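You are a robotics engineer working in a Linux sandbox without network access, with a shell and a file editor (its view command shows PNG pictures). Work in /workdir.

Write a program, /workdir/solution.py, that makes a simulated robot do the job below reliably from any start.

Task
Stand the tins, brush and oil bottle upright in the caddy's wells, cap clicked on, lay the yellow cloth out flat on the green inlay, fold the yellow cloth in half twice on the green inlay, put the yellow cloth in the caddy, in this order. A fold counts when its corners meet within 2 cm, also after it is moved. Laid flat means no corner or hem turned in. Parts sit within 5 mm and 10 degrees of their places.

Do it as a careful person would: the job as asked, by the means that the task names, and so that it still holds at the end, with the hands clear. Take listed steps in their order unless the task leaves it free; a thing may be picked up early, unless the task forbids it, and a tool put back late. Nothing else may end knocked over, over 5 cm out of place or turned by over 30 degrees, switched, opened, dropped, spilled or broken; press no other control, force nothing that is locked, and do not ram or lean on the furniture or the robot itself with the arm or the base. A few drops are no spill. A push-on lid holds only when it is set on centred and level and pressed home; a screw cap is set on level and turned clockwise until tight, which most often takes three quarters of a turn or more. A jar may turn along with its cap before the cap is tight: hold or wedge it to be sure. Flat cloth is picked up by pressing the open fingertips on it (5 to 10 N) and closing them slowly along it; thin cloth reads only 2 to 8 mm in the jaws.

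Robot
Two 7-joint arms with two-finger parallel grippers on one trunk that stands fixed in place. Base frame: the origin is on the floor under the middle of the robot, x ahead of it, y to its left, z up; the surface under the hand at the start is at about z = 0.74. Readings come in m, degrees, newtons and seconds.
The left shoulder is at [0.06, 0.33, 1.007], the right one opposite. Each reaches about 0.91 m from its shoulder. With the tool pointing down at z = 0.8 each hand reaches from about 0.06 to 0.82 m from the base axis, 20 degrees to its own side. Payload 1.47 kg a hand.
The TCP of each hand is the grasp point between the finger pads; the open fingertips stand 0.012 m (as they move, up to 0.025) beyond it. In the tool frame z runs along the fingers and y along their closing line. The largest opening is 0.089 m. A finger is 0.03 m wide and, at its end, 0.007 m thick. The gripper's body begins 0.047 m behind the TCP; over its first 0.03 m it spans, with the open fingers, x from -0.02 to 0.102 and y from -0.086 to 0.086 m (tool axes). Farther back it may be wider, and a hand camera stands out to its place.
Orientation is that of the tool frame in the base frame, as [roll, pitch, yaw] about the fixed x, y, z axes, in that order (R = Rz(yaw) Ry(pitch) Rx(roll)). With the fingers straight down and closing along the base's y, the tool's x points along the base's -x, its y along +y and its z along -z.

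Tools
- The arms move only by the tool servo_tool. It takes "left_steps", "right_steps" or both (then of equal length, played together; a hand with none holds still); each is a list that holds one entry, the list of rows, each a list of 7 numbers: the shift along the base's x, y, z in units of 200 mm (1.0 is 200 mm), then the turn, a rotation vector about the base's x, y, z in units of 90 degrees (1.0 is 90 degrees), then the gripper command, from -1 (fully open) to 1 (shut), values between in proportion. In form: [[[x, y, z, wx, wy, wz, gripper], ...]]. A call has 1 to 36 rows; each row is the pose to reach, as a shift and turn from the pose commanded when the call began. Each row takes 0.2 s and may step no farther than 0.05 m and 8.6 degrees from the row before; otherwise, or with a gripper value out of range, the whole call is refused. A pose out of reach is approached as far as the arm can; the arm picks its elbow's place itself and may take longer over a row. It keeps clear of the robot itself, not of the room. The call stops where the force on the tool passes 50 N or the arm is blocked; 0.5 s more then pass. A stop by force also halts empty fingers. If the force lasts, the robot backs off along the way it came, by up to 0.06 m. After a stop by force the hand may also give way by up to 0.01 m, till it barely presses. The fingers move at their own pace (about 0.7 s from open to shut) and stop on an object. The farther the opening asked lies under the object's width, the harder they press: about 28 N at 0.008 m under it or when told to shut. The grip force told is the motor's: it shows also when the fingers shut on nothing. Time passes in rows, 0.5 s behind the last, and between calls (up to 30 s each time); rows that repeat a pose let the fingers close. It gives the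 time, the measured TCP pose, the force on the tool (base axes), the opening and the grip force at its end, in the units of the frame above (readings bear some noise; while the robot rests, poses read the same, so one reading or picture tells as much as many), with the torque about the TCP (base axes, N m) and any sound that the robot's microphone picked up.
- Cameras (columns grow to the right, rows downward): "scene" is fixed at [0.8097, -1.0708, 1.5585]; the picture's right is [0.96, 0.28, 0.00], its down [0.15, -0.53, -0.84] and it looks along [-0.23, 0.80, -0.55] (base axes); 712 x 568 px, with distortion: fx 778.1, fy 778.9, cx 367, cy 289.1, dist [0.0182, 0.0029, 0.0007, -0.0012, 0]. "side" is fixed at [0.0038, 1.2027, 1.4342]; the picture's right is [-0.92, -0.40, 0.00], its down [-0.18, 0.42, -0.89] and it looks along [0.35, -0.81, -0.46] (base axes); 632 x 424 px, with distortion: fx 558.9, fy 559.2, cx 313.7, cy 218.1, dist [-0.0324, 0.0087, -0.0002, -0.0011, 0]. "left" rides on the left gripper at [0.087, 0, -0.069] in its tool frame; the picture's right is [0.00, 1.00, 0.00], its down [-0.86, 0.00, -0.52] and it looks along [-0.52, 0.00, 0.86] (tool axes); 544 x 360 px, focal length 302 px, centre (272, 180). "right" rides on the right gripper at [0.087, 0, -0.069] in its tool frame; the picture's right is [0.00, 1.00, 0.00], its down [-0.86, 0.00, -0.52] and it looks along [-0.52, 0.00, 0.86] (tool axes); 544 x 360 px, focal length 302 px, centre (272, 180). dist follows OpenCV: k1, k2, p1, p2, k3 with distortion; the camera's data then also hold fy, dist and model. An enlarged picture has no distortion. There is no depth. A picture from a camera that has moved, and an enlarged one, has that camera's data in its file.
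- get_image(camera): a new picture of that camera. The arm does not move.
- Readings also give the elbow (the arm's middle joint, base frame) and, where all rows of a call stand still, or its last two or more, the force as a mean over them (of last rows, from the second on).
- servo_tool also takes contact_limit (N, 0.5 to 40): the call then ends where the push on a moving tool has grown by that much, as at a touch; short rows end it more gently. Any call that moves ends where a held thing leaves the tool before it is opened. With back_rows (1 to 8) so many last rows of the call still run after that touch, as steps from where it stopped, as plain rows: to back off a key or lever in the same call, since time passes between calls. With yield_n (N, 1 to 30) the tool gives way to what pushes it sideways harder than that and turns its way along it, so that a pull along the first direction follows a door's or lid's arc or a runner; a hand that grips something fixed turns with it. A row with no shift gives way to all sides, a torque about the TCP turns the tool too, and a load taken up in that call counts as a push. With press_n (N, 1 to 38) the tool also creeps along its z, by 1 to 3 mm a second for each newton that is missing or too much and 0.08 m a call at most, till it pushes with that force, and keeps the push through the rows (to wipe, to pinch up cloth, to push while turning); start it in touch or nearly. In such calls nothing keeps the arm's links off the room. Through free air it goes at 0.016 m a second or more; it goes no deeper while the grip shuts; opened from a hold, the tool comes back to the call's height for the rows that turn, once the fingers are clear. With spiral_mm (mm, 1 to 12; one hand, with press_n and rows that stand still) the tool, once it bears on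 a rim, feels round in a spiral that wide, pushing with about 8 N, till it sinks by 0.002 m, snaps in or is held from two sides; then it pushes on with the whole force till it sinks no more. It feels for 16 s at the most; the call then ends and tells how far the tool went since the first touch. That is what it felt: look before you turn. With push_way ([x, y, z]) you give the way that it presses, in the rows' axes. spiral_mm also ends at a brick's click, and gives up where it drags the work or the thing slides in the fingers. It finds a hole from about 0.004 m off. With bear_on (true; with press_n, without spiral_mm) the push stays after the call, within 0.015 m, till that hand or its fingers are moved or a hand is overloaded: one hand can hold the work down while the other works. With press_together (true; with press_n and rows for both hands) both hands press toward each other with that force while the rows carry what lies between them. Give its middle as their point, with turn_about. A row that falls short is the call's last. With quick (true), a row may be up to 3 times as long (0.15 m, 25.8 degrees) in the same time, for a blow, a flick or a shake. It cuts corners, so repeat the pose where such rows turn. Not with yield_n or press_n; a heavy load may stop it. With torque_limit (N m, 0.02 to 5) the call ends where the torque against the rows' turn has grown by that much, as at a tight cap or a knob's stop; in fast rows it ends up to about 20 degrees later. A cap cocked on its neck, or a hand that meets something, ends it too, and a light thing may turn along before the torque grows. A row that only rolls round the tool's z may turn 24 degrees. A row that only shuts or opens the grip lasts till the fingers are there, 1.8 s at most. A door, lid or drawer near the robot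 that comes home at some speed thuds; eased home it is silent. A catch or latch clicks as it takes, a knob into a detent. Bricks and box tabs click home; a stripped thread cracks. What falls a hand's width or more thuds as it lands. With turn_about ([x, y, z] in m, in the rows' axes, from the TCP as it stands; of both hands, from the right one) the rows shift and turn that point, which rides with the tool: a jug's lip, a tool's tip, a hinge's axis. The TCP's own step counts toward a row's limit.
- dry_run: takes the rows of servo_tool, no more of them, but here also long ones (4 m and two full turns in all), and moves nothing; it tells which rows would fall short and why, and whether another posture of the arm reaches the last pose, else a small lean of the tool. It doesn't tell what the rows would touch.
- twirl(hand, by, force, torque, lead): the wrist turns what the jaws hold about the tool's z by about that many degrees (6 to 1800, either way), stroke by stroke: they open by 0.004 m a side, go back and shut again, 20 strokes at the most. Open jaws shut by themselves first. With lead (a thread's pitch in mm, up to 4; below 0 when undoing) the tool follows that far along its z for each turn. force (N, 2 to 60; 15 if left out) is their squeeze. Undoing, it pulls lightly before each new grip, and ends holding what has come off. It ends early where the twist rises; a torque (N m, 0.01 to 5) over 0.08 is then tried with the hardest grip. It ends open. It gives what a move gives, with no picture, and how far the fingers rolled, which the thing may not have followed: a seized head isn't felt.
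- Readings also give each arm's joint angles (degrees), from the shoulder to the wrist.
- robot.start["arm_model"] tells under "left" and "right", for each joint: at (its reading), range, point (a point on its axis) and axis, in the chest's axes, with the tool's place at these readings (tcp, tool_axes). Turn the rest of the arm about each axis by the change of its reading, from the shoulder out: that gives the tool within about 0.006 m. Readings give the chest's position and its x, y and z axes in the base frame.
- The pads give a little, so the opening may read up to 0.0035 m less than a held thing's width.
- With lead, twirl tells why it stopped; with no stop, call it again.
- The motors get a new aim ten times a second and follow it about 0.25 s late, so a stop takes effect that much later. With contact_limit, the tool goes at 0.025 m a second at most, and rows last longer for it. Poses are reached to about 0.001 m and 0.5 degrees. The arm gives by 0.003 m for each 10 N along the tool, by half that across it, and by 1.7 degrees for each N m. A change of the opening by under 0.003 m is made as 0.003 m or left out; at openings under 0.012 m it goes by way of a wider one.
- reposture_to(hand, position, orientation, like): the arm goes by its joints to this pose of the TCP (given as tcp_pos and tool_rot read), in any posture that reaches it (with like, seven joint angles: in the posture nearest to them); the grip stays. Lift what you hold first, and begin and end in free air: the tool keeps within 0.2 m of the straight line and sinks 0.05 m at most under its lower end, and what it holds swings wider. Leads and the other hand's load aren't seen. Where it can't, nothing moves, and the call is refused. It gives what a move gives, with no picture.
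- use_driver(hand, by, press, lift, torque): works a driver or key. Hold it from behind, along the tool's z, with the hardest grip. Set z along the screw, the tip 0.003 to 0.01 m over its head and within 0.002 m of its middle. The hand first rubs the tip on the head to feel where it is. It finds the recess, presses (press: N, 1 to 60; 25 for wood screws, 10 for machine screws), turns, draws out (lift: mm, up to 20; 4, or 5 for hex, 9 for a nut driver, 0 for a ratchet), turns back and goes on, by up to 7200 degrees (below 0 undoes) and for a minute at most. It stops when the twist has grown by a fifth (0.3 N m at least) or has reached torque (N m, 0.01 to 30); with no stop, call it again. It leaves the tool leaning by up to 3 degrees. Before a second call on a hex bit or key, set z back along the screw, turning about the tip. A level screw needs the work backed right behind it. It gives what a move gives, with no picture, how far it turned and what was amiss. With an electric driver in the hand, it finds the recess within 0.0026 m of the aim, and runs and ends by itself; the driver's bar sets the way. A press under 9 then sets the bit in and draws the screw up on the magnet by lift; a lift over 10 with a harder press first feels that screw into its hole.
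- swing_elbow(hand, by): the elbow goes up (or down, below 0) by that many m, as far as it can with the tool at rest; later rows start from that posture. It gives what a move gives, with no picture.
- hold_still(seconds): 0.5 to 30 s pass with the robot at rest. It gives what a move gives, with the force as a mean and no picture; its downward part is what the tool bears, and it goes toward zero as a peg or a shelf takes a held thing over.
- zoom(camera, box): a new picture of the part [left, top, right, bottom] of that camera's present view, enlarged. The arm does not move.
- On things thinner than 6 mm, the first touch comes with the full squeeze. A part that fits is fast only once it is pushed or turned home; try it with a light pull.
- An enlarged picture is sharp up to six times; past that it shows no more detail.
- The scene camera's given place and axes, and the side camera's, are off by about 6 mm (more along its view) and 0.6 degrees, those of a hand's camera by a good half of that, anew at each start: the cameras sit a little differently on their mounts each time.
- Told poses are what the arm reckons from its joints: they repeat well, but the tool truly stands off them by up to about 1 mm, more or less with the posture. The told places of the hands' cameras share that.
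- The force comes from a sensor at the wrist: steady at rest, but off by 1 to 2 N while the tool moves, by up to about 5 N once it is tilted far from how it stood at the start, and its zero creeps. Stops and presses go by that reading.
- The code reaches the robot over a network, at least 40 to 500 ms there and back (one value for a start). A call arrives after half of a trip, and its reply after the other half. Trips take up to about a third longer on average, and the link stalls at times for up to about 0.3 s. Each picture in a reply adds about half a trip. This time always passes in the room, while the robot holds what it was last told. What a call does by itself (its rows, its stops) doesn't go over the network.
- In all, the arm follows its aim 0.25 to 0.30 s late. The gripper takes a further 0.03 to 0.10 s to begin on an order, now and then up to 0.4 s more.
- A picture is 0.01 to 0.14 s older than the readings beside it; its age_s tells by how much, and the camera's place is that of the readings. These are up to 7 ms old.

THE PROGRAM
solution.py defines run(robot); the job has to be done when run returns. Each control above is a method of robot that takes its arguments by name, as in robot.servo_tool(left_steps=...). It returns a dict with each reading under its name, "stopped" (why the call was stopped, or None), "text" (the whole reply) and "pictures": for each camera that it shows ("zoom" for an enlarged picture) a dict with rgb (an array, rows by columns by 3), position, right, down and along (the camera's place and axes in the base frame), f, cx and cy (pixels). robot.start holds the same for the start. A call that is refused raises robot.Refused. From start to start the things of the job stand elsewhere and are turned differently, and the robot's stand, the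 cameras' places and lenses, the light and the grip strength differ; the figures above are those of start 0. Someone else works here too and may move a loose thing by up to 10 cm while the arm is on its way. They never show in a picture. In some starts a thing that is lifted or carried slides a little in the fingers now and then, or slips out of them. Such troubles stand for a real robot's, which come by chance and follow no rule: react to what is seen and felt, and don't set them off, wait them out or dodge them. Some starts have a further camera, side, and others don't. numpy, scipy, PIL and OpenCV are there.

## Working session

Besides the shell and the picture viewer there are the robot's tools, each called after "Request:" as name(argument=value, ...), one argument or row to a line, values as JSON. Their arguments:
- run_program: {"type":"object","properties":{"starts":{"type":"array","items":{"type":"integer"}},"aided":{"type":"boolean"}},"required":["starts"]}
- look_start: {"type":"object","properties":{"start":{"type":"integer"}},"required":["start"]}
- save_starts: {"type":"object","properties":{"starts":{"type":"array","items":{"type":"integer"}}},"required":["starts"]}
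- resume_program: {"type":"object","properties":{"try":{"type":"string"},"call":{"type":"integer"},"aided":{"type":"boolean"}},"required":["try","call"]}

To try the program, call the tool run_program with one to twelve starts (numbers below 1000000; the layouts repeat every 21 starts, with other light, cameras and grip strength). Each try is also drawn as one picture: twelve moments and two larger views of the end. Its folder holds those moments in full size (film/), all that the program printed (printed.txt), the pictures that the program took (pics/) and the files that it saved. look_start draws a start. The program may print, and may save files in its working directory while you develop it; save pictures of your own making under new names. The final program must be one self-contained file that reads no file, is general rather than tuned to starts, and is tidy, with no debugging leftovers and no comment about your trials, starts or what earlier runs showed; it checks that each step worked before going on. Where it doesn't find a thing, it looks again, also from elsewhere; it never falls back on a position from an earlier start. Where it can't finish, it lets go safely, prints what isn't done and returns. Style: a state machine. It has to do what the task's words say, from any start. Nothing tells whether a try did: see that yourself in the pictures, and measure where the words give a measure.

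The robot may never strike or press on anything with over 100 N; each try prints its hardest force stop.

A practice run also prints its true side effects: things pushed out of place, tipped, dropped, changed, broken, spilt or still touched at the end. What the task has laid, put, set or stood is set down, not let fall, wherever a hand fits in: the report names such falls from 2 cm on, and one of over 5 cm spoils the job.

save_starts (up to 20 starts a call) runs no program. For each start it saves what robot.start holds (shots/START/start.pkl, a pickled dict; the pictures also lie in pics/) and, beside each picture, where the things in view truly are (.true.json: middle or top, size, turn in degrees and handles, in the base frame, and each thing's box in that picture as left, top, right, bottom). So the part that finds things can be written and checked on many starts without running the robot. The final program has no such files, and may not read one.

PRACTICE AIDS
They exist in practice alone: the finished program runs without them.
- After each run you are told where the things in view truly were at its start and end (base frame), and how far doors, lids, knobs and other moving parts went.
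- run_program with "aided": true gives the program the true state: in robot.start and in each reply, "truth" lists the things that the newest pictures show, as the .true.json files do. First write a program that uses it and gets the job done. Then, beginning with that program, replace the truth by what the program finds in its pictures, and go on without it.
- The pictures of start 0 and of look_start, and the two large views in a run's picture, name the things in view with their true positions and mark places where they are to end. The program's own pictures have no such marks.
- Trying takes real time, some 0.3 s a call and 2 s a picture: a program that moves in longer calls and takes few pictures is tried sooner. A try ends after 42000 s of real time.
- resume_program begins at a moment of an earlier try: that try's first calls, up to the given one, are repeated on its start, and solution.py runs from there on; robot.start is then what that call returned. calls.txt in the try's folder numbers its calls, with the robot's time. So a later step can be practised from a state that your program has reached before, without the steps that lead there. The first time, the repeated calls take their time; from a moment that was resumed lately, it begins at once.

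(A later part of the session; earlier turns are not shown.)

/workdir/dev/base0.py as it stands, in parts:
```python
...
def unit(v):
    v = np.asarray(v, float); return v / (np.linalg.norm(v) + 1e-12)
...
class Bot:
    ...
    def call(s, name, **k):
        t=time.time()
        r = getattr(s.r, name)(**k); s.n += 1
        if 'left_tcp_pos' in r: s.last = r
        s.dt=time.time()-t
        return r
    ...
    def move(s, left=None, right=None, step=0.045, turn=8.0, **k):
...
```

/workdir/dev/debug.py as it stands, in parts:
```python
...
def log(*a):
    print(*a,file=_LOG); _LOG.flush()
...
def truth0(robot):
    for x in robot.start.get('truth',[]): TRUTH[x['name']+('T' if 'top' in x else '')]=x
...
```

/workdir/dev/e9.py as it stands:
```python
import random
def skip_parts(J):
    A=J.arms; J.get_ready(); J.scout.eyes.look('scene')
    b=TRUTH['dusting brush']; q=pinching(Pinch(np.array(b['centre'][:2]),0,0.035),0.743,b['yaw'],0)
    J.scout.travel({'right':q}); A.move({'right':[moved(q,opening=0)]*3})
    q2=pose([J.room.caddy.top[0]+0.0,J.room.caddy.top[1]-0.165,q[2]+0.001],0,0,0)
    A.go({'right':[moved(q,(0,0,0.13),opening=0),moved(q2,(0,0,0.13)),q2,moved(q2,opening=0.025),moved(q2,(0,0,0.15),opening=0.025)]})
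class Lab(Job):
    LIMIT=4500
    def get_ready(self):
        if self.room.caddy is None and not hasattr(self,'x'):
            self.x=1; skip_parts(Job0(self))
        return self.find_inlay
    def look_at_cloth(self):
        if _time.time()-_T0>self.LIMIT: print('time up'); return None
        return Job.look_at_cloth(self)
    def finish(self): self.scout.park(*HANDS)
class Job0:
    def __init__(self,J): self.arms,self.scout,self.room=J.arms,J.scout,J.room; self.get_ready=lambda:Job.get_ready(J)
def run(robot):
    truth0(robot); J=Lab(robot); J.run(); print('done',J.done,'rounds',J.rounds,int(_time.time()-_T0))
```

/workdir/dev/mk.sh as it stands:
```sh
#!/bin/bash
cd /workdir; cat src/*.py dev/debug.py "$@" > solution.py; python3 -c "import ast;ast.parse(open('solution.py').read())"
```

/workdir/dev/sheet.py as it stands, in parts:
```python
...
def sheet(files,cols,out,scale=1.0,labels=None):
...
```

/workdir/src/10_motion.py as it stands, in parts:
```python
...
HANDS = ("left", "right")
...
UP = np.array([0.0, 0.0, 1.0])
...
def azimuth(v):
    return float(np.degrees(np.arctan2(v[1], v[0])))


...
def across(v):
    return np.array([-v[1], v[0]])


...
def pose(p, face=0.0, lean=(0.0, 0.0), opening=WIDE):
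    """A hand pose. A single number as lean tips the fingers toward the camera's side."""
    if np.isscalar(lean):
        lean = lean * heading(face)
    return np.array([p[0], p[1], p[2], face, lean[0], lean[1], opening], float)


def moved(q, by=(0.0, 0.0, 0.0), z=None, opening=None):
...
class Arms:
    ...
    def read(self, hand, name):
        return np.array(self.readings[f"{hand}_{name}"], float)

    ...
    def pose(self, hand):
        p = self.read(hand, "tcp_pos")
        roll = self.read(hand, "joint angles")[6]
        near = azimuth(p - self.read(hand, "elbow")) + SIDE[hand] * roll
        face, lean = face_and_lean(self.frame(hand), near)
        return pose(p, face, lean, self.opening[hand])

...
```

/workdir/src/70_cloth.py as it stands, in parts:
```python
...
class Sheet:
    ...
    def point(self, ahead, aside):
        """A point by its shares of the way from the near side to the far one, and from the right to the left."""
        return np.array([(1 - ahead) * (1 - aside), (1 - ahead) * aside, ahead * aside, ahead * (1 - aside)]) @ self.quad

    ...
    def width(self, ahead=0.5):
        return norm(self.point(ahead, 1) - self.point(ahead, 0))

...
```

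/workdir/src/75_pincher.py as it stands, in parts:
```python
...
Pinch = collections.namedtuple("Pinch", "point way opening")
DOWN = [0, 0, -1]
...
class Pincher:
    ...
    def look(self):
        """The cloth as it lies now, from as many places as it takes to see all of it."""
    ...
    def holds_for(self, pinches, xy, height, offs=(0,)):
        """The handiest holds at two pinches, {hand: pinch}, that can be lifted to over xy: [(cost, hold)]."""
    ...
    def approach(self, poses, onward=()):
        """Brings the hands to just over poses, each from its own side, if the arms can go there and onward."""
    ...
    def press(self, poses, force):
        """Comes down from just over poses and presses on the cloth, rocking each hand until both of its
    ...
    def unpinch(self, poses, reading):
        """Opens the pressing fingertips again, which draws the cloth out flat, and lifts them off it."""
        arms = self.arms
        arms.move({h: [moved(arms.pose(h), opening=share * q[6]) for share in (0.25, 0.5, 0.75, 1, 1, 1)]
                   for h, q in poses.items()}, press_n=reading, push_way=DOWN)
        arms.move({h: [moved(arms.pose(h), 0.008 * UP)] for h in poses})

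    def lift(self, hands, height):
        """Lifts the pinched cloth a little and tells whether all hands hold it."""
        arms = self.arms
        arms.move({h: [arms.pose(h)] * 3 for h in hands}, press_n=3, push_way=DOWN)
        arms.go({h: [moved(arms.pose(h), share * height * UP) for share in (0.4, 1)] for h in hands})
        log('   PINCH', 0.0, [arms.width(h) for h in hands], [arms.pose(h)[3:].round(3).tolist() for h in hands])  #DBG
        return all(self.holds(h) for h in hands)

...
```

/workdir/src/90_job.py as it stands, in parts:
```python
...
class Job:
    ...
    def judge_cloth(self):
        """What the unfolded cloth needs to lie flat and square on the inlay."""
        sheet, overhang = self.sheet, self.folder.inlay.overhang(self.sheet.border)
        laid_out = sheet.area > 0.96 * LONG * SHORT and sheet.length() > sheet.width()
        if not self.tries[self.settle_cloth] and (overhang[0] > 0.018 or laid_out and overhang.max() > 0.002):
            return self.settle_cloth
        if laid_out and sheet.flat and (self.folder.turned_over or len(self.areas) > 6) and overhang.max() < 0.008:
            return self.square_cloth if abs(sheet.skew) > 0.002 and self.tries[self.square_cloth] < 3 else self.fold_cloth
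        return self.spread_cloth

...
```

```bash
cd /workdir && sed -i 's/abs(sheet.skew) > 0.002 and self.tries\[self.square_cloth\] < 3/abs(sheet.skew) > 0.003 and self.tries[self.square_cloth] < 2/' src/90_job.py && cat > dev/m23.py <<'EOF'
def cs(F):
    F.arms.call('get_image',camera='scene'); return np.array(TRUTH['yellow cloth']['own_corners'])*1000
def closing(F,poses,var,w):
    A=F.arms; f={'A':4.5,'E':8}.get(var,5); reading=F.press(poses,f); P=dict(press_n=reading,push_way=DOWN)
    def to(o,n,more=1,**k):
        A.move({h:[moved(A.pose(h),opening=A.opening[h]+(o-A.opening[h])*k/n) for k in (*range(1,n+1),*[n]*more)] for h in HANDS},**k)
    R={}
    if var in 'AE': to(0,8,2,**P)
    else:
        to(0.02,7,**P); to(0.012,2,**P)
        if var=='B': to(0,2,**P)
        if var=='C': R=dict(press_n=reading+9,push_way=DOWN); A.move({h:[A.pose(h)]*3 for h in HANDS},**R); to(0,2,**R)
        if var=='D': A.move({h:[moved(A.pose(h),0.003*UP)] for h in HANDS}); to(0,2)
    ws=[[round(1000*A.width(h),1) for h in HANDS]]; mid=cs(F)
    for _ in range(3):
        slack=[h for h in HANDS if A.read(h,'finger_force')<16]
        if slack: A.move({h:[moved(A.pose(h),opening=o) for o in (0.007,0,0)] for h in slack},**R); ws.append([round(1000*A.width(h),1) for h in HANDS])
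    return ws,mid,P
class Lab2(Lab):
    LIMIT=2900
    def square_cloth(self):
        if abs(self.sheet.skew)>0.008 and self.tries[self.square_cloth]<2: return Job.square_cloth(self)
        return self.fold_cloth
    def fold_cloth_again(self):
        F,A,S=self.folder,self.arms,self.sheet; near,y=F.inlay.near,F.inlay.right+0.23
        c0=cs(F); right=np.argsort(c0[:,1])[:2]; left=np.argsort(c0[:,1])[2:]
        lo=[k for k in right if k in self.inner][0]; up=[k for k in right if k not in self.inner][0]
        llo=[k for k in left if k in self.inner][0]; lup=[k for k in left if k not in self.inner][0]
        o=[lo,up,lup,llo]; log('   ORDER',o,c0[o].round().tolist())
        seed=int(abs(self.arms.robot.start['left_tcp_pos'][0])*1e4+abs(self.arms.robot.start['right_tcp_pos'][1])*1e4); w=0.056; first=True
        for i,cell in enumerate((12,20,16,8,4,18,14,10,6,20,16,12,8,4)):
            if _time.time()-_T0>self.LIMIT: break
            var='ABCDE'[(i+seed)%5]
            if i: S=F.look()
            c1=cs(F); side=cell<=12
            pts=[S.point(a,0 if side else 1)+(1 if side else -1)*unit(S.point(a,1)-S.point(a,0))*((cell if side else 24-cell)*0.012375+0.001) for a in (1,0)]
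            if i==0: pts=[S.point(a,0.5) for a in (1,0)]
            line=unit(pts[0]-pts[1]); aside=across(line)
            pinches={'left':Pinch(pts[0]-0.04*line,azimuth(aside),w),'right':Pinch(pts[1]+0.018*line,azimuth(aside),w)}
            xy=np.array([near-0.01,y]); hold=None
            for _,hd in F.holds_for(pinches,xy,0.16):
                if F.approach(hd.poses): hold=hd; break
            if hold is None: log('   RES no hold',cell); continue
            ph=[round(float(((pinches['right'].point*1000-c1[k,:2])@aside*(1 if side else -1)+6.19)%12.375-6.19),1) for k in ((lo,up) if side else (llo,lup))]
            ws,mid,P=closing(F,hold.poses,var,w); c2=cs(F); F.lift(HANDS,0.015); c3=cs(F)
            slip=lambda c:[int(round(((c-c1)[up]-(c-c1)[lo])[:2]@aside)),int(round(((c-c1)[llo]-(c-c1)[lup])[:2]@aside))]
            log('   RES',i,cell,var,'phase',ph,ws,'lifted',[round(1000*A.width(h),1) for h in HANDS],[round(float(A.read(h,'finger_force'))) for h in HANDS],'slip',slip(mid),slip(c2),slip(c3),'W',round(1000*S.width(0)))
            A.move({h:[moved(A.pose(h),-0.012*UP)] for h in HANDS}); A.move({h:[A.pose(h)]*3 for h in HANDS},**P)
            F.unpinch({h:moved(q,opening=w+0.006) for h,q in hold.poses.items()},P['press_n']); A.move({h:[moved(A.pose(h),0.04*UP)] for h in HANDS})
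        return None
    def fold_cloth(self):
        c=cs(self.folder); self.inner=list(np.argsort(c[:,0])[2:]); return Job.fold_cloth(self)
def run(robot):
    truth0(robot); J=Lab2(robot); J.run(); print('rounds',J.rounds,int(_time.time()-_T0))
EOF
dev/mk.sh dev/e9.py dev/m23.py; grep -n "brush" runs/078_start3[0-2]/log.txt | head -3; grep -A12 "take_part oil" runs/078_start23/log.txt | head -40 | cut -c1-260; cat src/65_stower.py
```

```text
runs/078_start30/log.txt:26:   survey 1 brush [(np.float64(0.77), [0.462, -0.071, 0.748])]
runs/078_start30/log.txt:103:===== locate_part brush 57
runs/078_start30/log.txt:107:   locate brush [ 0.4615 -0.0695  0.7482] [0.97 0.23 0.03] 0.92 0.93
===== take_part oil bottle 122
#123 dry_run t=None real1 right hand would fall short: row 9, 10, 11, 12, 13 (row 9: the arm is stretched; short by 0.024 m and 0.0 degrees; another posture of the arm reaches the last pose)
#124 dry_run t=None real1 right hand would fall short: row 10, 11, 12, 13, 14 (row 10: joint 6, 7 at its end (1 is at the shoulder); short by 0.025 m and 0.0 degrees; another posture of the arm reaches the last pose)
#125 dry_run t=None real1 right hand would fall short: row 9, 10, 11, 12, 13 (row 9: the arm is stretched; short by 0.024 m and 0.0 degrees; another posture of the arm reaches the last pose)
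#126 dry_run t=None real1 right hand would fall short: row 9, 10, 11, 12, 13 (row 9: the arm is stretched; short by 0.024 m and 1.0 degrees; another posture of the arm reaches the last pose)
#127 dry_run t=None real1 right hand would fall short: row 9, 10, 11, 12, 13 (row 9: joint 6, 7 at its end (1 is at the shoulder); short by 0.022 m and 1.0 degrees; another posture of the arm reaches the last pose)
#128 dry_run t=None real0 right hand would fall short: row 10, 11, 12, 13, 14 (row 10: joint 6, 7 at its end (1 is at the shoulder); short by 0.059 m and 0.0 degrees; another posture of the arm reaches the last pose)
#129 dry_run t=None real1 right hand would fall short: row 8, 9, 10, 11, 12 (row 8: the arm is stretched; short by 0.024 m and 0.0 degrees; another posture of the arm reaches the last pose)
#130 dry_run t=None real1 right hand would fall short: row 10, 11, 12, 13, 14 (row 10: joint 7 at its end (1 is at the shoulder); short by 0.024 m and 1.0 degrees; another posture of the arm reaches the last pose)
#131 dry_run t=None real1 right hand would fall short: row 9, 10, 11, 12, 13 (row 9: the arm is stretched; short by 0.025 m and 1.0 degrees; another posture of the arm reaches the last pose)
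#132 dry_run t=None real1 right hand would fall short: row 10, 11, 12, 13, 14 (row 10: joint 6, 7 at its end (1 is at the shoulder); short by 0.041 m and 2.0 degrees; another posture of the arm reaches the last pose)
#133 dry_run t=None real1 right hand would fall short: row 9, 10 (row 9: joint 7 at its end (1 is at the shoulder); short by 0.019 m and 0.0 degrees; another posture of the arm reaches the last pose)
#134 dry_run t=None real0 right hand would fall short: row 10, 11 (row 10: joint 6, 7 at its end (1 is at the shoulder); short by 0.029 m and 0.0 degrees; another posture of the arm reaches the last pose)
--
===== take_part oil bottle 159
#160 dry_run t=None real1 right hand would fall short: row 9, 10, 11, 12, 13 (row 9: the arm is stretched; short by 0.024 m and 0.0 degrees; another posture of the arm reaches the last pose)
#161 dry_run t=None real1 right hand would fall short: row 10, 11, 12, 13, 14 (row 10: joint 7 at its end (1 is at the shoulder); short by 0.03 m and 0.0 degrees; another posture of the arm reaches the last pose)
#162 dry_run t=None real1 right hand would fall short: row 9, 10, 11, 12, 13 (row 9: the arm is stretched; short by 0.025 m and 0.0 degrees; another posture of the arm reaches the last pose)
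#163 dry_run t=None real1 right hand would fall short: row 9, 10, 11, 12, 13 (row 9: the arm is stretched; short by 0.025 m and 1.0 degrees; another posture of the arm reaches the last pose)
#164 dry_run t=None real1 right hand would fall short: row 9, 10, 11, 12, 13 (row 9: joint 7 at its end (1 is at the shoulder); short by 0.028 m and 1.0 degrees; another posture of the arm reaches the last pose)
#165 dry_run t=None real1 right hand would fall short: row 10, 11, 12, 13, 14 (row 10: joint 6, 7 at its end (1 is at the shoulder); short by 0.061 m and 0.0 degrees; another posture of the arm reaches the last pose)
#166 dry_run t=None real1 right hand would fall short: row 8, 9, 10, 11, 12 (row 8: the arm is stretched; short by 0.025 m and 0.0 degrees; another posture of the arm reaches the last pose)
#167 dry_run t=None real1 right hand would fall short: row 9, 10, 11, 12, 13 (row 9: the arm is stretched; short by 0.025 m and 1.0 degrees; another posture of the arm reaches the last pose)
#168 dry_run t=None real1 right hand would fall short: row 10, 11, 12, 13, 14 (row 10: the arm is stretched; short by 0.024 m and 1.0 degrees; another posture of the arm reaches the last pose)
#169 dry_run t=None real1 right hand would fall short: row 10, 11, 12, 13, 14 (row 10: joint 6, 7 at its end (1 is at the shoulder); short by 0.043 m and 2.0 degrees; another posture of the arm reaches the last pose)
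#170 dry_run t=None real1 right hand would fall short: row 9, 10 (row 9: joint 7 at its end (1 is at the shoulder); short by 0.02 m and 0.0 degrees; another posture of the arm reaches the last pose)
#171 dry_run t=None real0 right hand would fall short: row 10, 11 (row 10: joint 6, 7 at its end (1 is at the shoulder); short by 0.03 m and 0.0 degrees; another posture of the arm reaches the last pose)
--
===== take_part oil bottle 196
#197 dry_run t=None real1 right hand would fall short: row 9, 10, 11, 12, 13 (row 9: the arm is stretched; short by 0.024 m and 0.0 degrees; another posture of the arm reaches the last pose)
#198 dry_run t=None real1 right hand would fall short: row 10, 11, 12, 13, 14 (row 10: joint 7 at its end (1 is at the shoulder); short by 0.03 m and 0.0 degrees; another posture of the arm reaches the last pose)
#199 dry_run t=None real1 right hand would fall short: row 9, 10, 11, 12, 13 (row 9: the arm is stretched; short by 0.025 m and 0.0 degrees; another posture of the arm reaches the last pose)
#200 dry_run t=None real1 right hand would fall short: row 9, 10, 11, 12, 13 (row 9: the arm is stretched; short by 0.025 m and 1.0 degrees; another posture of the arm reaches the last pose)
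#201 dry_run t=None real1 right hand would fall short: row 9, 10, 11, 12, 13 (row 9: joint 7 at its end (1 is at the shoulder); short by 0.028 m and 1.0 degrees; another posture of the arm reaches the last pose)
#202 dry_run t=None real1 right hand would fall short: row 10, 11, 12, 13, 14 (row 10: joint 6, 7 at its end (1 is at the shoulder); short by 0.061 m and 0.0 degrees; another posture of the arm reaches the last pose)
#203 dry_run t=None real1 right hand would fall short: row 8, 9, 10, 11, 12 (row 8: the arm is stretched; short by 0.025 m and 0.0 degrees; another posture of the arm reaches the last pose)
#204 dry_run t=None real1 right hand would fall short: row 10, 11, 12, 13, 14 (row 10: joint 7 at its end (1 is at the shoulder); short by 0.024 m and 1.0 degrees; another posture of the arm reaches the last pose)
#205 dry_run t=None real1 right hand would fall short: row 9, 10, 11, 12, 13 (row 9: the arm is stretched; short by 0.025 m and 1.0 degrees; another posture of the arm reaches the last pose)
#206 dry_run t=None real1 right hand would fall short: row 9, 10, 11, 12, 13 (row 9: the arm is stretched; short by 0.025 m and 1.0 degrees; another posture of the arm reaches the last pose)
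#207 dry_run t=None real1 right hand would fall short: row 9, 10 (row 9: joint 6 at its end (1 is at the shoulder); short by 0.019 m and 0.0 degrees; another posture of the arm reaches the last pose)


# ----------------------------------------------------------------------------
# Finding, taking and putting the parts with the right hand
# ----------------------------------------------------------------------------

class Stower:
    def __init__(self, scout):
        self.scout, self.arms, self.eyes, self.room = scout, scout.arms, scout.eyes, scout.room
        self.route = None

    def close_up(self, view, shape, place):
        return self.eyes.zoom("right", view, place[0] + (shape.rims(place) - place[0]) * (1 + 0.024 / shape.length))

    def survey(self, wanted):
        """Looks over the table from more and more places until the wanted part is made out."""
        room = self.room
        views, loose = [], [shape for shape in PARTS if shape not in room.stowed]
        for k in range(len(Scout.LOOKOUTS)):
            view = self.scout.lookout(k)
            if view and not views and not self.scout.caddy_stands(view):
                self.scout.measure_caddy()
            views = views[-1:] + [view] if view else views
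            if view is None or len(views) < 2:
                continue
            for shape in list(loose):
                found = self.candidates(shape, views)
                log('   survey', k, shape.name, [(round(f[0], 2), np.round(f[1][0], 3).tolist()) for f in found[:1]])  #DBG
                if found and found[0][0] > 0.5:
                    room.places[shape] = found[0][1]
                    loose.remove(shape)
                else:
                    room.places.pop(shape, None)
            if wanted not in loose:
                return
        raise Trouble(f"the {wanted.name} was not found")

    def candidates(self, shape, views):
        """Places where the part may be, best first, but for those in another part or in the dark of an empty well."""
        room, goal = self.room, self.room.goal(shape)
        wells = [room.caddy.well(owner) for owner in Caddy.WELLS if owner not in room.stowed] if shape is CAP else []
        found = [(likeness, place) for likeness, place in room.search(shape, views)
                 if all(other.distance(p, place[0]) > 0 for other, p in room.places.items() if other is not shape)
                 and all(norm((well - place[0])[:2]) > 0.012 for well in wells)]
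        if shape is CAP and BOTTLE in room.stowed:
            found.append((min(CAP.likeness(view, goal[0][None], UP)[0] for view in views), goal))
        return sorted(found, key=lambda f: -f[0])

    def locate(self, shape):
        """Measures a part's place from close above; False if it is not about where it was last seen."""
        guess = self.room.places[shape][0]
        for _ in range(2):
            view = self.scout.view_of("right", guess, 0.23)
            found = self.candidates(shape, [view]) if view else []
            if not found or found[0][0] < 0.4:
                return False
            best, (centre, _) = max(found, key=lambda f: f[0] - 0.5 * norm(f[1][0] - guess))
            if norm((centre - guess)[:2]) < 0.035:
                break
            guess = centre
        found = [f for f in found if f[0] > best - 0.35 and norm(f[1][0] - centre) < 0.045]
        close = self.eyes.zoom("right", view, centre + (shape.length / 2 + 0.018) * np.vstack([np.eye(3), -np.eye(3)]))
        fits = [(*shape.fit(place, [close], above=self.hidden_below(place)), likeness) for likeness, place in found]
        place, share, _ = max(fits, key=lambda f: f[1] + 0.4 * f[2])
        log('   locate', shape.name, np.round(place[0], 4), np.round(place[1], 2), round(share, 2), round(_, 2)); logtruth(shape, place)  #DBG
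        if share < 0.5:
            return False
        self.room.places[shape] = self.open_end_down(place, close) if shape is CAP else place
        return self.others_in_place(view, shape)

    def hidden_below(self, place):
        caddy = self.room.caddy
        in_block = (np.abs(caddy.local(place[0])[:2]) < caddy.HALF).all() and not caddy.over_tray(place[0])
        return caddy.top[2] if in_block else 0.0

    def others_in_place(self, view, shape):
        """Whether the taller loose parts that the picture shows are still where they were."""
        return all(other.likeness(view, centre[None], axis)[0] > 0.15
                   for other, (centre, axis) in self.room.places.items()
                   if other is not shape and other not in self.room.stowed and other.half_height(axis) > 0.012
                   and view.sees(other.rims((centre, axis))).all())

    def open_end_down(self, place, top_view):
        """The cap's place with its axis from the open end to the closed one, found by looking into its ends."""
        centre, axis = place

        def hollowness(view, end):
            (middle, way), share = CAP.fit((centre, -end), [view], RESTING, 0.003)
            face, light = middle - way * CAP.length / 2, view.rgb.astype(np.float32).mean(-1) + 2
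            inner, rim = (np.median(view.sample(light, face + ring((0, 0, 0), r, 24)[0] @ frame_about(way).T))
                          for r in (0.004, 0.0077))
            log('   hollow', np.round(end, 2), round(inner / rim, 2), round(share, 2))  #DBG
            return (0.75 - inner / rim) * (share > 0.4)

        if standing(axis):
            return centre, -UP if hollowness(top_view, UP) > 0 else UP
        evidence = 0.5 * (CAP.fit(place, [top_view])[1] - CAP.fit((centre, -axis), [top_view])[1])
        log('   chamfer', round(evidence, 2))  #DBG
        for sign in (1, -1) if evidence > 0 else (-1, 1):
            end = -sign * axis
            view = abs(evidence) < 0.3 and self.scout.view_of("right", centre, 0.25, (55, 45),
                                                              azimuth(end) + np.array([0, 20, -20]))
            if view:
                evidence += sign * hollowness(self.close_up(view, CAP, place), end)
        return centre, axis if evidence > 0 else -axis

    def plan(self, shape):
        """How the part gets to its goal, or first into the tray, lying or standing so that it can go on."""
        room, start, goal = self.room, self.room.places[shape], self.room.goal(shape)
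        planner = Planner(room, shape)

        def route_to(place, mouth):
            for _, width, take, put in planner.grips(start, place)[:10]:
                way = planner.way(start, moved(take, opening=width), moved(put, opening=width), mouth)
                if way and self.arms.can_follow({"right": [way[0], take] + way + [put]}):
                    return Route(width, take, way, put, start, place)
            return None

        route = route_to(goal, room.goal(BOTTLE)[0][2] + BOTTLE.length / 2 if shape is CAP else room.caddy.top[2])
        if route is None:
            for place in planner.stopovers(start, goal)[:6]:
                route = route or route_to(place, room.caddy.top[2])
        if route is None:
            raise Trouble(f"no way was found to carry the {shape.name}")
        log('   route', shape.name, 'take', np.round(route.take, 3).tolist(), 'put', np.round(route.put, 3).tolist(), 'way z', [round(float(q[2]), 3) for q in route.way], np.round(route.goal[1], 2))  #DBG
        self.route = route

    def holds(self):
        return (self.route is not None and self.arms.opening["right"] < self.route.width
                and -0.005 < self.arms.width("right") - self.route.width < 0.004)

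    def pick(self, shape):
        """Takes the part after a last look at it; returns its place in the tool's axes."""
        arms, route = self.arms, self.route
        top = shape.rims(route.start)[:, 2].max()
        self.scout.travel({"right": moved(route.take, UP * (top + 0.016 - lowest(route.take)))})
        close = self.close_up(self.eyes.look("right"), shape, route.start)
        place, share = shape.fit(route.start, [close], above=self.hidden_below(route.start))
        off = at((place[0] - route.start[0])[:2], 0)
        log('   hover', np.round(off * 1000, 1), round(np.degrees(np.arccos(min(1, place[1] @ route.start[1]))), 1), round(share, 2))  #DBG
        if share < (0.4 if norm(off) < 0.003 else 0.6) or place[1] @ route.start[1] < 0.99:
            raise Trouble(f"the {shape.name} has moved")
        off *= 0.5 if norm(off) < 0.0025 else 1
        take = moved(route.take, off)
        arms.move({"right": [moved(arms.pose("right"), off), take]}, step=0.005, contact_limit=5)
        if arms.pose("right")[2] > take[2] + 0.003:
            raise Trouble(f"the fingers met something at the {shape.name}")
        arms.move({"right": [moved(take, opening=route.width - 0.008)] * 2})
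        if not self.holds():
            raise Trouble(f"the jaws missed the {shape.name}")
        del self.room.places[shape]
        frame = arms.frame("right")
        return (route.start[0] + off - arms.read("right", "tcp_pos")) @ frame, route.start[1] @ frame

    def carry(self, shape):
        way = [moved(q, opening=self.arms.opening["right"]) for q in self.route.way]
        self.arms.go({"right": way[:1] * 2 + way[1:]}, step=0.025, turn=6)
        if not self.holds():
            raise Trouble(f"the {shape.name} has slipped out")

    def held_place(self, held):
        frame = self.arms.frame("right")
        return self.arms.read("right", "tcp_pos") + frame @ held[0], frame @ held[1]

    def regard_held(self, shape, held):
        """The part's place in the tool's axes as the camera shows it now."""
        frame, place = self.arms.frame("right"), self.held_place(held)
        close = self.close_up(self.eyes.look("right"), shape, place)
        seen, share = shape.fit(place, [close], (0.004, 0.0002, 0.006, 0.002, 0.12, 0.002), 0.008, frame)
        shift, tilt = seen[0] - place[0], np.degrees(np.arccos(min(1, seen[1] @ place[1])))
        log('   held', np.round(shift @ frame * 1000, 1), round(tilt, 1), round(share, 2)); logtruth(shape, place); logtruth(shape, seen)  #DBG
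        if share < 0.5 or (norm(shift) < 0.002 and tilt < 3):
            return held
        return (seen[0] - self.arms.read("right", "tcp_pos")) @ frame, seen[1] @ frame

    def pose_for(self, held, goal):
        """The pose near the present one that has the held part at the goal."""
        now, (_, axis) = self.arms.pose("right"), self.held_place(held)
        frame = turning(np.cross(axis, goal[1])) @ self.arms.frame("right")
        face, lean = face_and_lean(frame, now[3])
        return pose(goal[0] - frame @ held[0], face, lean, now[6])

    def lower(self, put):
        """Goes down to a pose until the part bears; returns how far above the pose it came to rest."""
        arms = self.arms
        arms.move({"right": [moved(put, z=arms.pose("right")[2])]}, step=0.005)
        arms.move({"right": [moved(put, -0.0015 * UP)]}, step=0.004, contact_limit=4)
        return arms.pose("right")[2] - put[2]

    def put(self, shape, held, goal):
        """Lowers the held part onto the goal; a broad one feels its way into its well if it lands on the rim."""
        arms, put, in_tray = self.arms, self.pose_for(held, goal), self.room.caddy.over_tray(goal[0])
        short = self.lower(put)
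        log('   put short', round(short * 1000, 1))  #DBG
        for width in (4, 7) if shape.hold.width > 0.02 and not in_tray else ():
            if short > 0.009 and self.holds():
                arms.move({"right": [arms.pose("right")] * 2}, press_n=8, push_way=[0, 0, -1], spiral_mm=width)
                if arms.pose("right")[2] - put[2] < short - 0.0015:
                    self.lower(moved(arms.pose("right"), z=put[2]))
                short = arms.pose("right")[2] - put[2]
                log('   spiral short', round(short * 1000, 1))  #DBG
        if not self.holds():
            raise Trouble(f"the {shape.name} has slipped out")
        if short > (0.018 if in_tray else 0.009):
            raise Trouble(f"the {shape.name} does not go home")
        self.let_go()
        self.room.places[shape] = goal

    def let_go(self):
        """Opens the jaws a little and draws them straight up."""
        arms = self.arms
        here = moved(arms.pose("right"), opening=max(arms.opening["right"], arms.width("right") + 0.012))
        arms.move({"right": [here, here]})
        self.route = None
        arms.go({"right": [moved(here, 0.012 * UP), moved(here, UP * max(0.02, self.room.table + 0.11 - lowest(here)))]},
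                step=0.02)

    def put_back(self):
        """Takes what the hand holds back the way it came, and sets it down where it was taken."""
        now = self.arms.pose("right")
        way = [moved(q, 0.008 * UP, opening=now[6]) for q in self.route.way]
        nearest = min(range(len(way)), key=lambda k: norm((way[k] - now)[:2]))
        self.arms.go({"right": [moved(now, z=max(now[2], way[nearest][2]))] + way[nearest::-1]}, step=0.025, turn=6)
        self.lower(moved(self.route.take, -0.004 * UP, opening=now[6]))
        self.let_go()

    def is_home(self, shape, slants=(35, 20, -25)):
        """Looks whether the part stands upright at its goal, with the caddy where it was."""
        goal = self.room.goal(shape)
        view = self.scout.view_of("right", goal[0], 0.24, slants)
        if view is None:
            return False
        spread = (0.003, 0.003, 0.003 if shape is CAP else 0.0005, 0.05, 0.05, 0.05)
        (centre, axis), share = shape.fit(goal, [self.close_up(view, shape, goal)], spread, above=self.hidden_below(goal))
        log('   CHECK', np.round((centre - goal[0]) * 1000, 1), np.round(axis, 3), share); logtruth(shape, (centre, axis))  #DBG
        return (share > 0.5 and norm(centre - goal[0]) < 0.0045 and axis[2] > np.cos(np.radians(8))
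                and self.scout.caddy_stands(view, 0.3, 0.005))

    def press_cap(self):
        """Presses the cap with the shut fingertips, harder and harder, until it is heard to snap."""
        arms, top = self.arms, self.room.goal(CAP)[0] + UP * CAP.length / 2
        over = by_tip("right", top + 0.015 * UP, 0.0)
        self.scout.travel({"right": over})
        if not arms.move({"right": [moved(over, -0.022 * UP)]}, step=0.003, contact_limit=3):
            raise Trouble("the fingers did not meet the cap")
        before = arms.snaps
        for force in (10, 19, 28, 38, 38):
            if arms.snaps == before:
                eased = moved(arms.pose("right"), at(np.clip(0.0005 * arms.force("right")[:2], -0.003, 0.003), 0))
                arms.move({"right": [eased] * 6}, press_n=force, push_way=[0, 0, -1])
        arms.shift("right", 0.05 * UP)
        return arms.snaps > before
```

```bash
cd /workdir && for s in 24 34 31; do echo "--- $s"; grep -nE -B7 -A3 "force on the tool passed|arm was blocked" runs/078_start$s/log.txt | grep -v "^--" | cut -c1-330 | head -24; done; cat src/55_scout.py
```

```text
--- 24
339-#189 get_image t=None real1 {'camera': 'left'}
340-#190 zoom t=None real1 {'camera': 'left', 'box': [153, 75, 379, 224]}
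341-   kept 0 look
342-   SHEET k0 area 0.196 L [186, 175] W [102, 166] short  over [-115, -91, -134] | open 0.22 c [[170, 250, 0], [115, 174, 12], [294, 97, 0], [265, 241, 10]] pairs [96, 195, 95, 147, 197, 164]
343-===== judge_cloth None 190
344-===== spread_cloth None 190
345-#191 dry_run t=None real2 every row is in reach
346:#192 servo_tool t=327.9 real4  n19 L[0.5795, 0.0297, 0.8757][-61, -1, -12] F[-3.4, -0.1, -2.8] w0.0427 g0.0 n19 R[0.6485, -0.083, 0.8737][-36, 0, 7] F[-1.1, -1.2, -4.2] w0.0451 g0.2 | stops so far: 1, the hardest at 53 N stopped in row 19 (left hand): the force on the tool passed its limit at 53 N (the readings are from afte
347:TROUBLE the left hand did not arrive (stopped in row 19 (left hand): the force on the tool passed its limit at 53 N (the readings are from after the stop) (hand on the other arm); the commanded pose is now the measured one)
348-===== look_at_cloth None 192
349-#193 servo_tool t=332.6 real3  n16 L[0.5381, 0.0006, 1.122][-1, 31, 2] F[-0.3, -0.2, -0.4] w0.0864 g0.0 n16 R[0.3614, -0.3793, 1.0848][-1, 0, -1] F[0.4, 0.2, -0.1] w0.0888 g0.2 | stops so far: 1, the hardest at 53 N
350-#194 servo_tool t=334.2 real1  n1 L[0.536, -0.0019, 1.1161][0, 31, 0] F[-0.5, -0.1, -0.2] w0.0864 g0.1 | stops so far: 1, the hardest at 53 N
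--- 34
1195-#707 servo_tool t=1321.5 real93 {'press_n': 5.8, 'push_way': [0, 0, -1]} n11 L[0.7885, -0.0299, 0.7716][-14, 30, -6] F[-0.6, -0.3, 5.8] w0.008 g7.9 n11 R[0.5335, -0.0566, 0.7674][-56, -2, 5] F[2.1, 1.4, 5.9] w0.006 g5.8
1196-   SLACK [(0.008, 7.9), (0.006, 5.8)]
1197-#708 servo_tool t=1328.7 real65  n3 L[0.7874, -0.0307, 0.7725][-13, 30, -6] F[-0.9, -0.2, 2.2] w0.0036 g7.6 n3 R[0.5342, -0.0566, 0.7687][-56, -2, 5] F[1.9, 1.4, 0.3] w0.0032 g26.5
1198-   SLACK [(0.0036, 7.6)]
1199-#709 servo_tool t=1330.3 real18  n3 L[0.7882, -0.0308, 0.7728][-13, 30, -6] F[-0.2, 0.2, 1.4] w0.0024 g26.3
1200-   NIP 6 [0.0024, 0.0032]
1201-#710 servo_tool t=1331.7 real12 {'press_n': 3, 'push_way': [0, 0, -1]} n3 L[0.788, -0.0309, 0.7719][-13, 30, -6] F[-0.5, 0.3, 2.7] w0.0024 g27.0 n3 R[0.5341, -0.0568, 0.7681][-56, -3, 5] F[0.8, 1.2, 2.5] w0.0032 g26.1
1202:#711 servo_tool t=1332.9 real10  n2 L[0.7883, -0.0313, 0.7816][-13, 30, -6] F[0.4, 0.2, 1.9] w0.0024 g26.3 n2 R[0.5347, -0.0577, 0.7755][-56, -3, 5] F[0.2, 1.0, -0.6] w0.0032 g27.3 | stops so far: 1 stopped in row 2 (left hand): the arm was blocked (arm near the other arm); the commanded pose is now the measured one
1203:TROUBLE the left hand did not arrive (stopped in row 2 (left hand): the arm was blocked (arm near the other arm); the commanded pose is now the measured one)
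1204-#712 servo_tool t=1334.7 real13  n9 L[0.7875, -0.0305, 0.8033][-13, 30, -6] F[0.2, 0.2, 0.6] w0.0024 g26.2 n9 R[0.5339, -0.0577, 0.7848][-56, -3, 5] F[0.6, 0.9, -1.1] w0.0032 g26.4 | right hand out of reach, approached as far as the arm can: row 1 (row 1: the arm would meet the other arm; short by 0.014 m and 0.0 degrees) s
1205-#713 servo_tool t=1336.4 real13 {'contact_limit': 8} n2 L[0.7876, -0.03, 0.7787][-13, 30, -6] F[0.2, 0.2, 0.8] w0.0024 g26.8 n2 R[0.5343, -0.0579, 0.7773][-56, -3, 5] F[0.4, 0.9, -0.7] w0.0032 g26.9 | stops so far: 1
1206-#714 servo_tool t=1337.6 real11  n1 L[0.7875, -0.0301, 0.7789][-13, 30, -6] F[0.4, 0.2, 0.3] w0.0136 g0.4 n1 R[0.5343, -0.0579, 0.7773][-56, -3, 5] F[0.0, 0.9, -0.7] w0.014 g0.1 | stops so far: 1
--- 31
1292-#740 servo_tool t=1406.5 real9  n4 L[0.6457, 0.1276, 0.7899][-57, 0, 0] F[-0.7, -3.0, 0.1] w0.0023 g27.8 n4 R[0.6458, -0.1136, 0.7897][44, 0, 0] F[0.3, 4.0, -0.5] w0.0027 g27.9
1293-#741 get_image t=None real2 {'camera': 'scene'}
1294-#742 servo_tool t=1408.2 real8  n3 L[0.6961, 0.1278, 0.7893][-58, 0, 0] F[-0.4, -3.0, 0.1] w0.0023 g27.9 n3 R[0.6964, -0.1133, 0.7904][44, 0, 0] F[0.2, 4.0, -0.7] w0.0027 g27.3
1295-#743 servo_tool t=1409.3 real7  n2 L[0.7128, 0.1277, 0.7741][-57, 0, 0] F[-1.1, -2.3, 6.9] w0.0027 g27.9 n2 R[0.7116, -0.1151, 0.7698][44, 0, 0] F[0.3, 4.3, 1.7] w0.0027 g28.0
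1296-#744 get_image t=None real2 {'camera': 'scene'}
1297-    laid [[21, 27, 0], [18, 317, 8], [392, 321, 8], [392, 55, 16]] tips [[402, 307, 9], [401, 64, 5]]
1298-#745 servo_tool t=1411.8 real14  n1 L[0.7125, 0.1261, 0.7762][-58, 0, 0] F[0.1, 0.6, 0.1] w0.0145 g0.1 n1 R[0.7118, -0.1146, 0.7709][45, 0, 0] F[0.1, 0.0, -0.1] w0.0137 g0.1
1299:#746 servo_tool t=1413.0 real6  n5 L[0.7221, 0.1294, 0.7685][-57, 0, 0] F[-0.6, 1.4, 0.6] w0.0204 g0.0 n5 R[0.721, -0.1176, 0.7671][44, 0, 0] F[-0.2, -0.5, 0.2] w0.0199 g0.2 | stops so far: 1, the hardest at 50 N stopped in row 3 (left hand): the force on the tool passed its limit at 50 N (the readings are from after the st
1300-===== look_at_cloth None 746
1301-#747 servo_tool t=1418.5 real9  n20 L[0.4429, 0.0009, 1.1183][0, 31, 0] F[0.1, 0.6, -0.1] w0.0884 g0.1 n20 R[0.3593, -0.3793, 1.08][0, 0, 0] F[0.1, 0.0, -0.1] w0.0888 g0.1 | stops so far: 1, the hardest at 50 N
1302-#748 servo_tool t=1420.2 real1  n1 L[0.442, 0.0007, 1.1173][0, 31, 0] F[-0.1, 0.8, -0.2] w0.0884 g0.1 | stops so far: 1, the hardest at 50 N


# ----------------------------------------------------------------------------
# Looking about with the hands' cameras
# ----------------------------------------------------------------------------

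class Scout:
    PARKED = {"left": pose((0.36, 0.38, 1.08)), "right": pose((0.36, -0.38, 1.08))}
    LOOKOUTS = (((0.55, -0.27), 90), ((0.47, -0.2), 0), ((0.42, -0.33), -90),
                ((0.5, 0.0), 60), ((0.72, -0.3), 0), ((0.7, 0.0), 20))
    MOUNTING = (0.003, 0.003, 0.006, 0.006, 0.006, 0.006)

    def __init__(self, arms, eyes, room):
        self.arms, self.eyes, self.room = arms, eyes, room

    def way_to(self, goals, height=0.11, via=None):
        """The stations that take one or both hands to poses, over the top of everything on the table."""
        def raised(q):
            return moved(q, UP * max(0, self.room.table + height - lowest(q)))

        starts = {h: self.arms.pose(h) for h in goals}
        stations = [{h: raised(poses[h]) for h in goals} for poses in (starts, via, goals) if poses]
        stations[0] = {h: drawn_in(h, q) for h, q in stations[0].items()}
        way = stations[:1] * 2 if any(stations[0][h][2] > starts[h][2] + 0.005 for h in goals) else []
        for a, b in zip(stations, stations[1:]):
            count = max(int(max(norm(b[h][:3] - a[h][:3]) / 0.13, norm(b[h][3:6] - a[h][3:6]) / 40)) + 1 for h in goals)
            way += [{h: drawn_in(h, raised(a[h] + (b[h] - a[h]) * k / count)) for h in goals} for k in range(1, count)]
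            way += [b]
        if any(stations[-1][h][2] > goals[h][2] for h in goals):
            way += [stations[-1], goals]
        return way

    def travel(self, goals, height=0.11):
        self.arms.go(by_hand(self.way_to(goals, height)))
        for hand, q in goals.items():
            if q[6] == WIDE and lowest(q) > self.room.table + 0.25 and self.arms.is_wound_up(hand):
                self.arms.reposture(hand)

    def park(self, *hands):
        self.travel({h: self.PARKED[h] for h in hands})

    def view_of(self, hand, target, distance, slants=(0, -15, -30), faces=range(-135, 136, 15)):
        """Goes to the handiest pose that looks at the target and takes a picture; None if there is none."""
        now, options = self.arms.pose(hand), []
        for (rank, slant), face in itertools.product(enumerate(slants), faces):
            q = viewing(target, distance, wrap(face), slant)
            q[2] += max(0, self.room.table + 0.105 - lowest(q))
            options.append((strain(hand, q) + rank + abs(q[3] - now[3]) / 400 + abs(q[3]) / 300, q))
        for _, q in sorted((o for o in options if o[0] < np.inf), key=lambda o: o[0])[:3]:
            try:
                self.travel({hand: q})
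            except Trouble:
                continue
            return self.eyes.look(hand)
        return None

    def lookout(self, k):
        xy, face = self.LOOKOUTS[k]
        return self.view_of("right", at(xy, self.room.table), 0.48, (0,), (face, face / 2))

    def find_caddy(self):
        """Looks until the caddy shows; returns it with the picture."""
        for k in range(len(self.LOOKOUTS)):
            view = self.lookout(k)
            caddy = view and Caddy.find(view, self.room.table, self.room.stowed)
            if caddy:
                return caddy, view
        raise Trouble("the caddy was not found")

    def measure_caddy(self):
        """Measures the caddy's place from several sides; the first time, also the table's height
        and the right camera's mounting error."""
        room = self.room
        caddy, first = self.find_caddy()
        views = [self.view_of("right", caddy.point(0, -0.07), 0.27, slants, faces)
                 for slants, faces in (((31, 15), (130, 110)), ((0,), (0,)), ((31, 15), (-130, -110)))]
        views = [first] + [view for view in views if view]
        known = "right" in self.eyes.correction
        spread = None if known else (0.014, 0.014, 0.008, 0.05) + self.MOUNTING
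        caddy, share, correction = caddy.fit(views, 0.014, room.stowed, spread)
        log('   caddy', caddy.top, caddy.yaw, share, correction)  #DBG
        if share < 0.5 or len(views) < 3:
            raise Trouble("the views of the caddy do not agree")
        room.set_caddy(caddy)
        if not known:
            room.table = caddy.top[2] - caddy.HEIGHT
            self.adjust("right", correction, first)

    def calibrate_left(self):
        """Learns the left camera's mounting error from views of the caddy."""
        caddy = self.room.caddy
        faces = outward("left", caddy.top) + np.array([0, -15, 15])
        views = [self.view_of("left", caddy.point(0, 0.03), distance, (-20, -30, -40, -50), faces)
                 for distance in (0.45, 0.3)]
        views = [view for view in views if view]
        if views:
            _, share, correction = caddy.fit(views, 0.014, self.room.stowed, (0.0002,) * 4 + self.MOUNTING)
            log('   left', len(views), share, correction)  #DBG
            if share > 0.3:
                return self.adjust("left", correction, views[0])
        raise Trouble("the left camera does not find the caddy where the right one did")

    def adjust(self, hand, correction, view):
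        """Keeps a camera's mounting error, and the colour that it gives the table beside the caddy."""
        caddy = self.room.caddy
        beside = np.array([caddy.point(x, y, -caddy.HEIGHT) for x in (-0.2, -0.17, -0.145, 0.145, 0.17, 0.2)
                           for y in np.linspace(-0.12, 0.12, 13)])
        self.eyes.grey[hand] = np.median(view.sample(view.rgb, beside[view.sees(beside)]), axis=0)
        self.eyes.correction[hand] = correction

    def caddy_stands(self, view, least=0.45, slack=0.003):
        """Whether the picture shows the caddy where it was measured."""
        caddy, share, _ = self.room.caddy.fit([view], 0.004, self.room.stowed)
        log('   caddy check', np.round((caddy.top - self.room.caddy.top) * 1000, 1), round(caddy.yaw - self.room.caddy.yaw, 2), round(share, 2))  #DBG
        return share > least and norm(caddy.top - self.room.caddy.top) < slack
```

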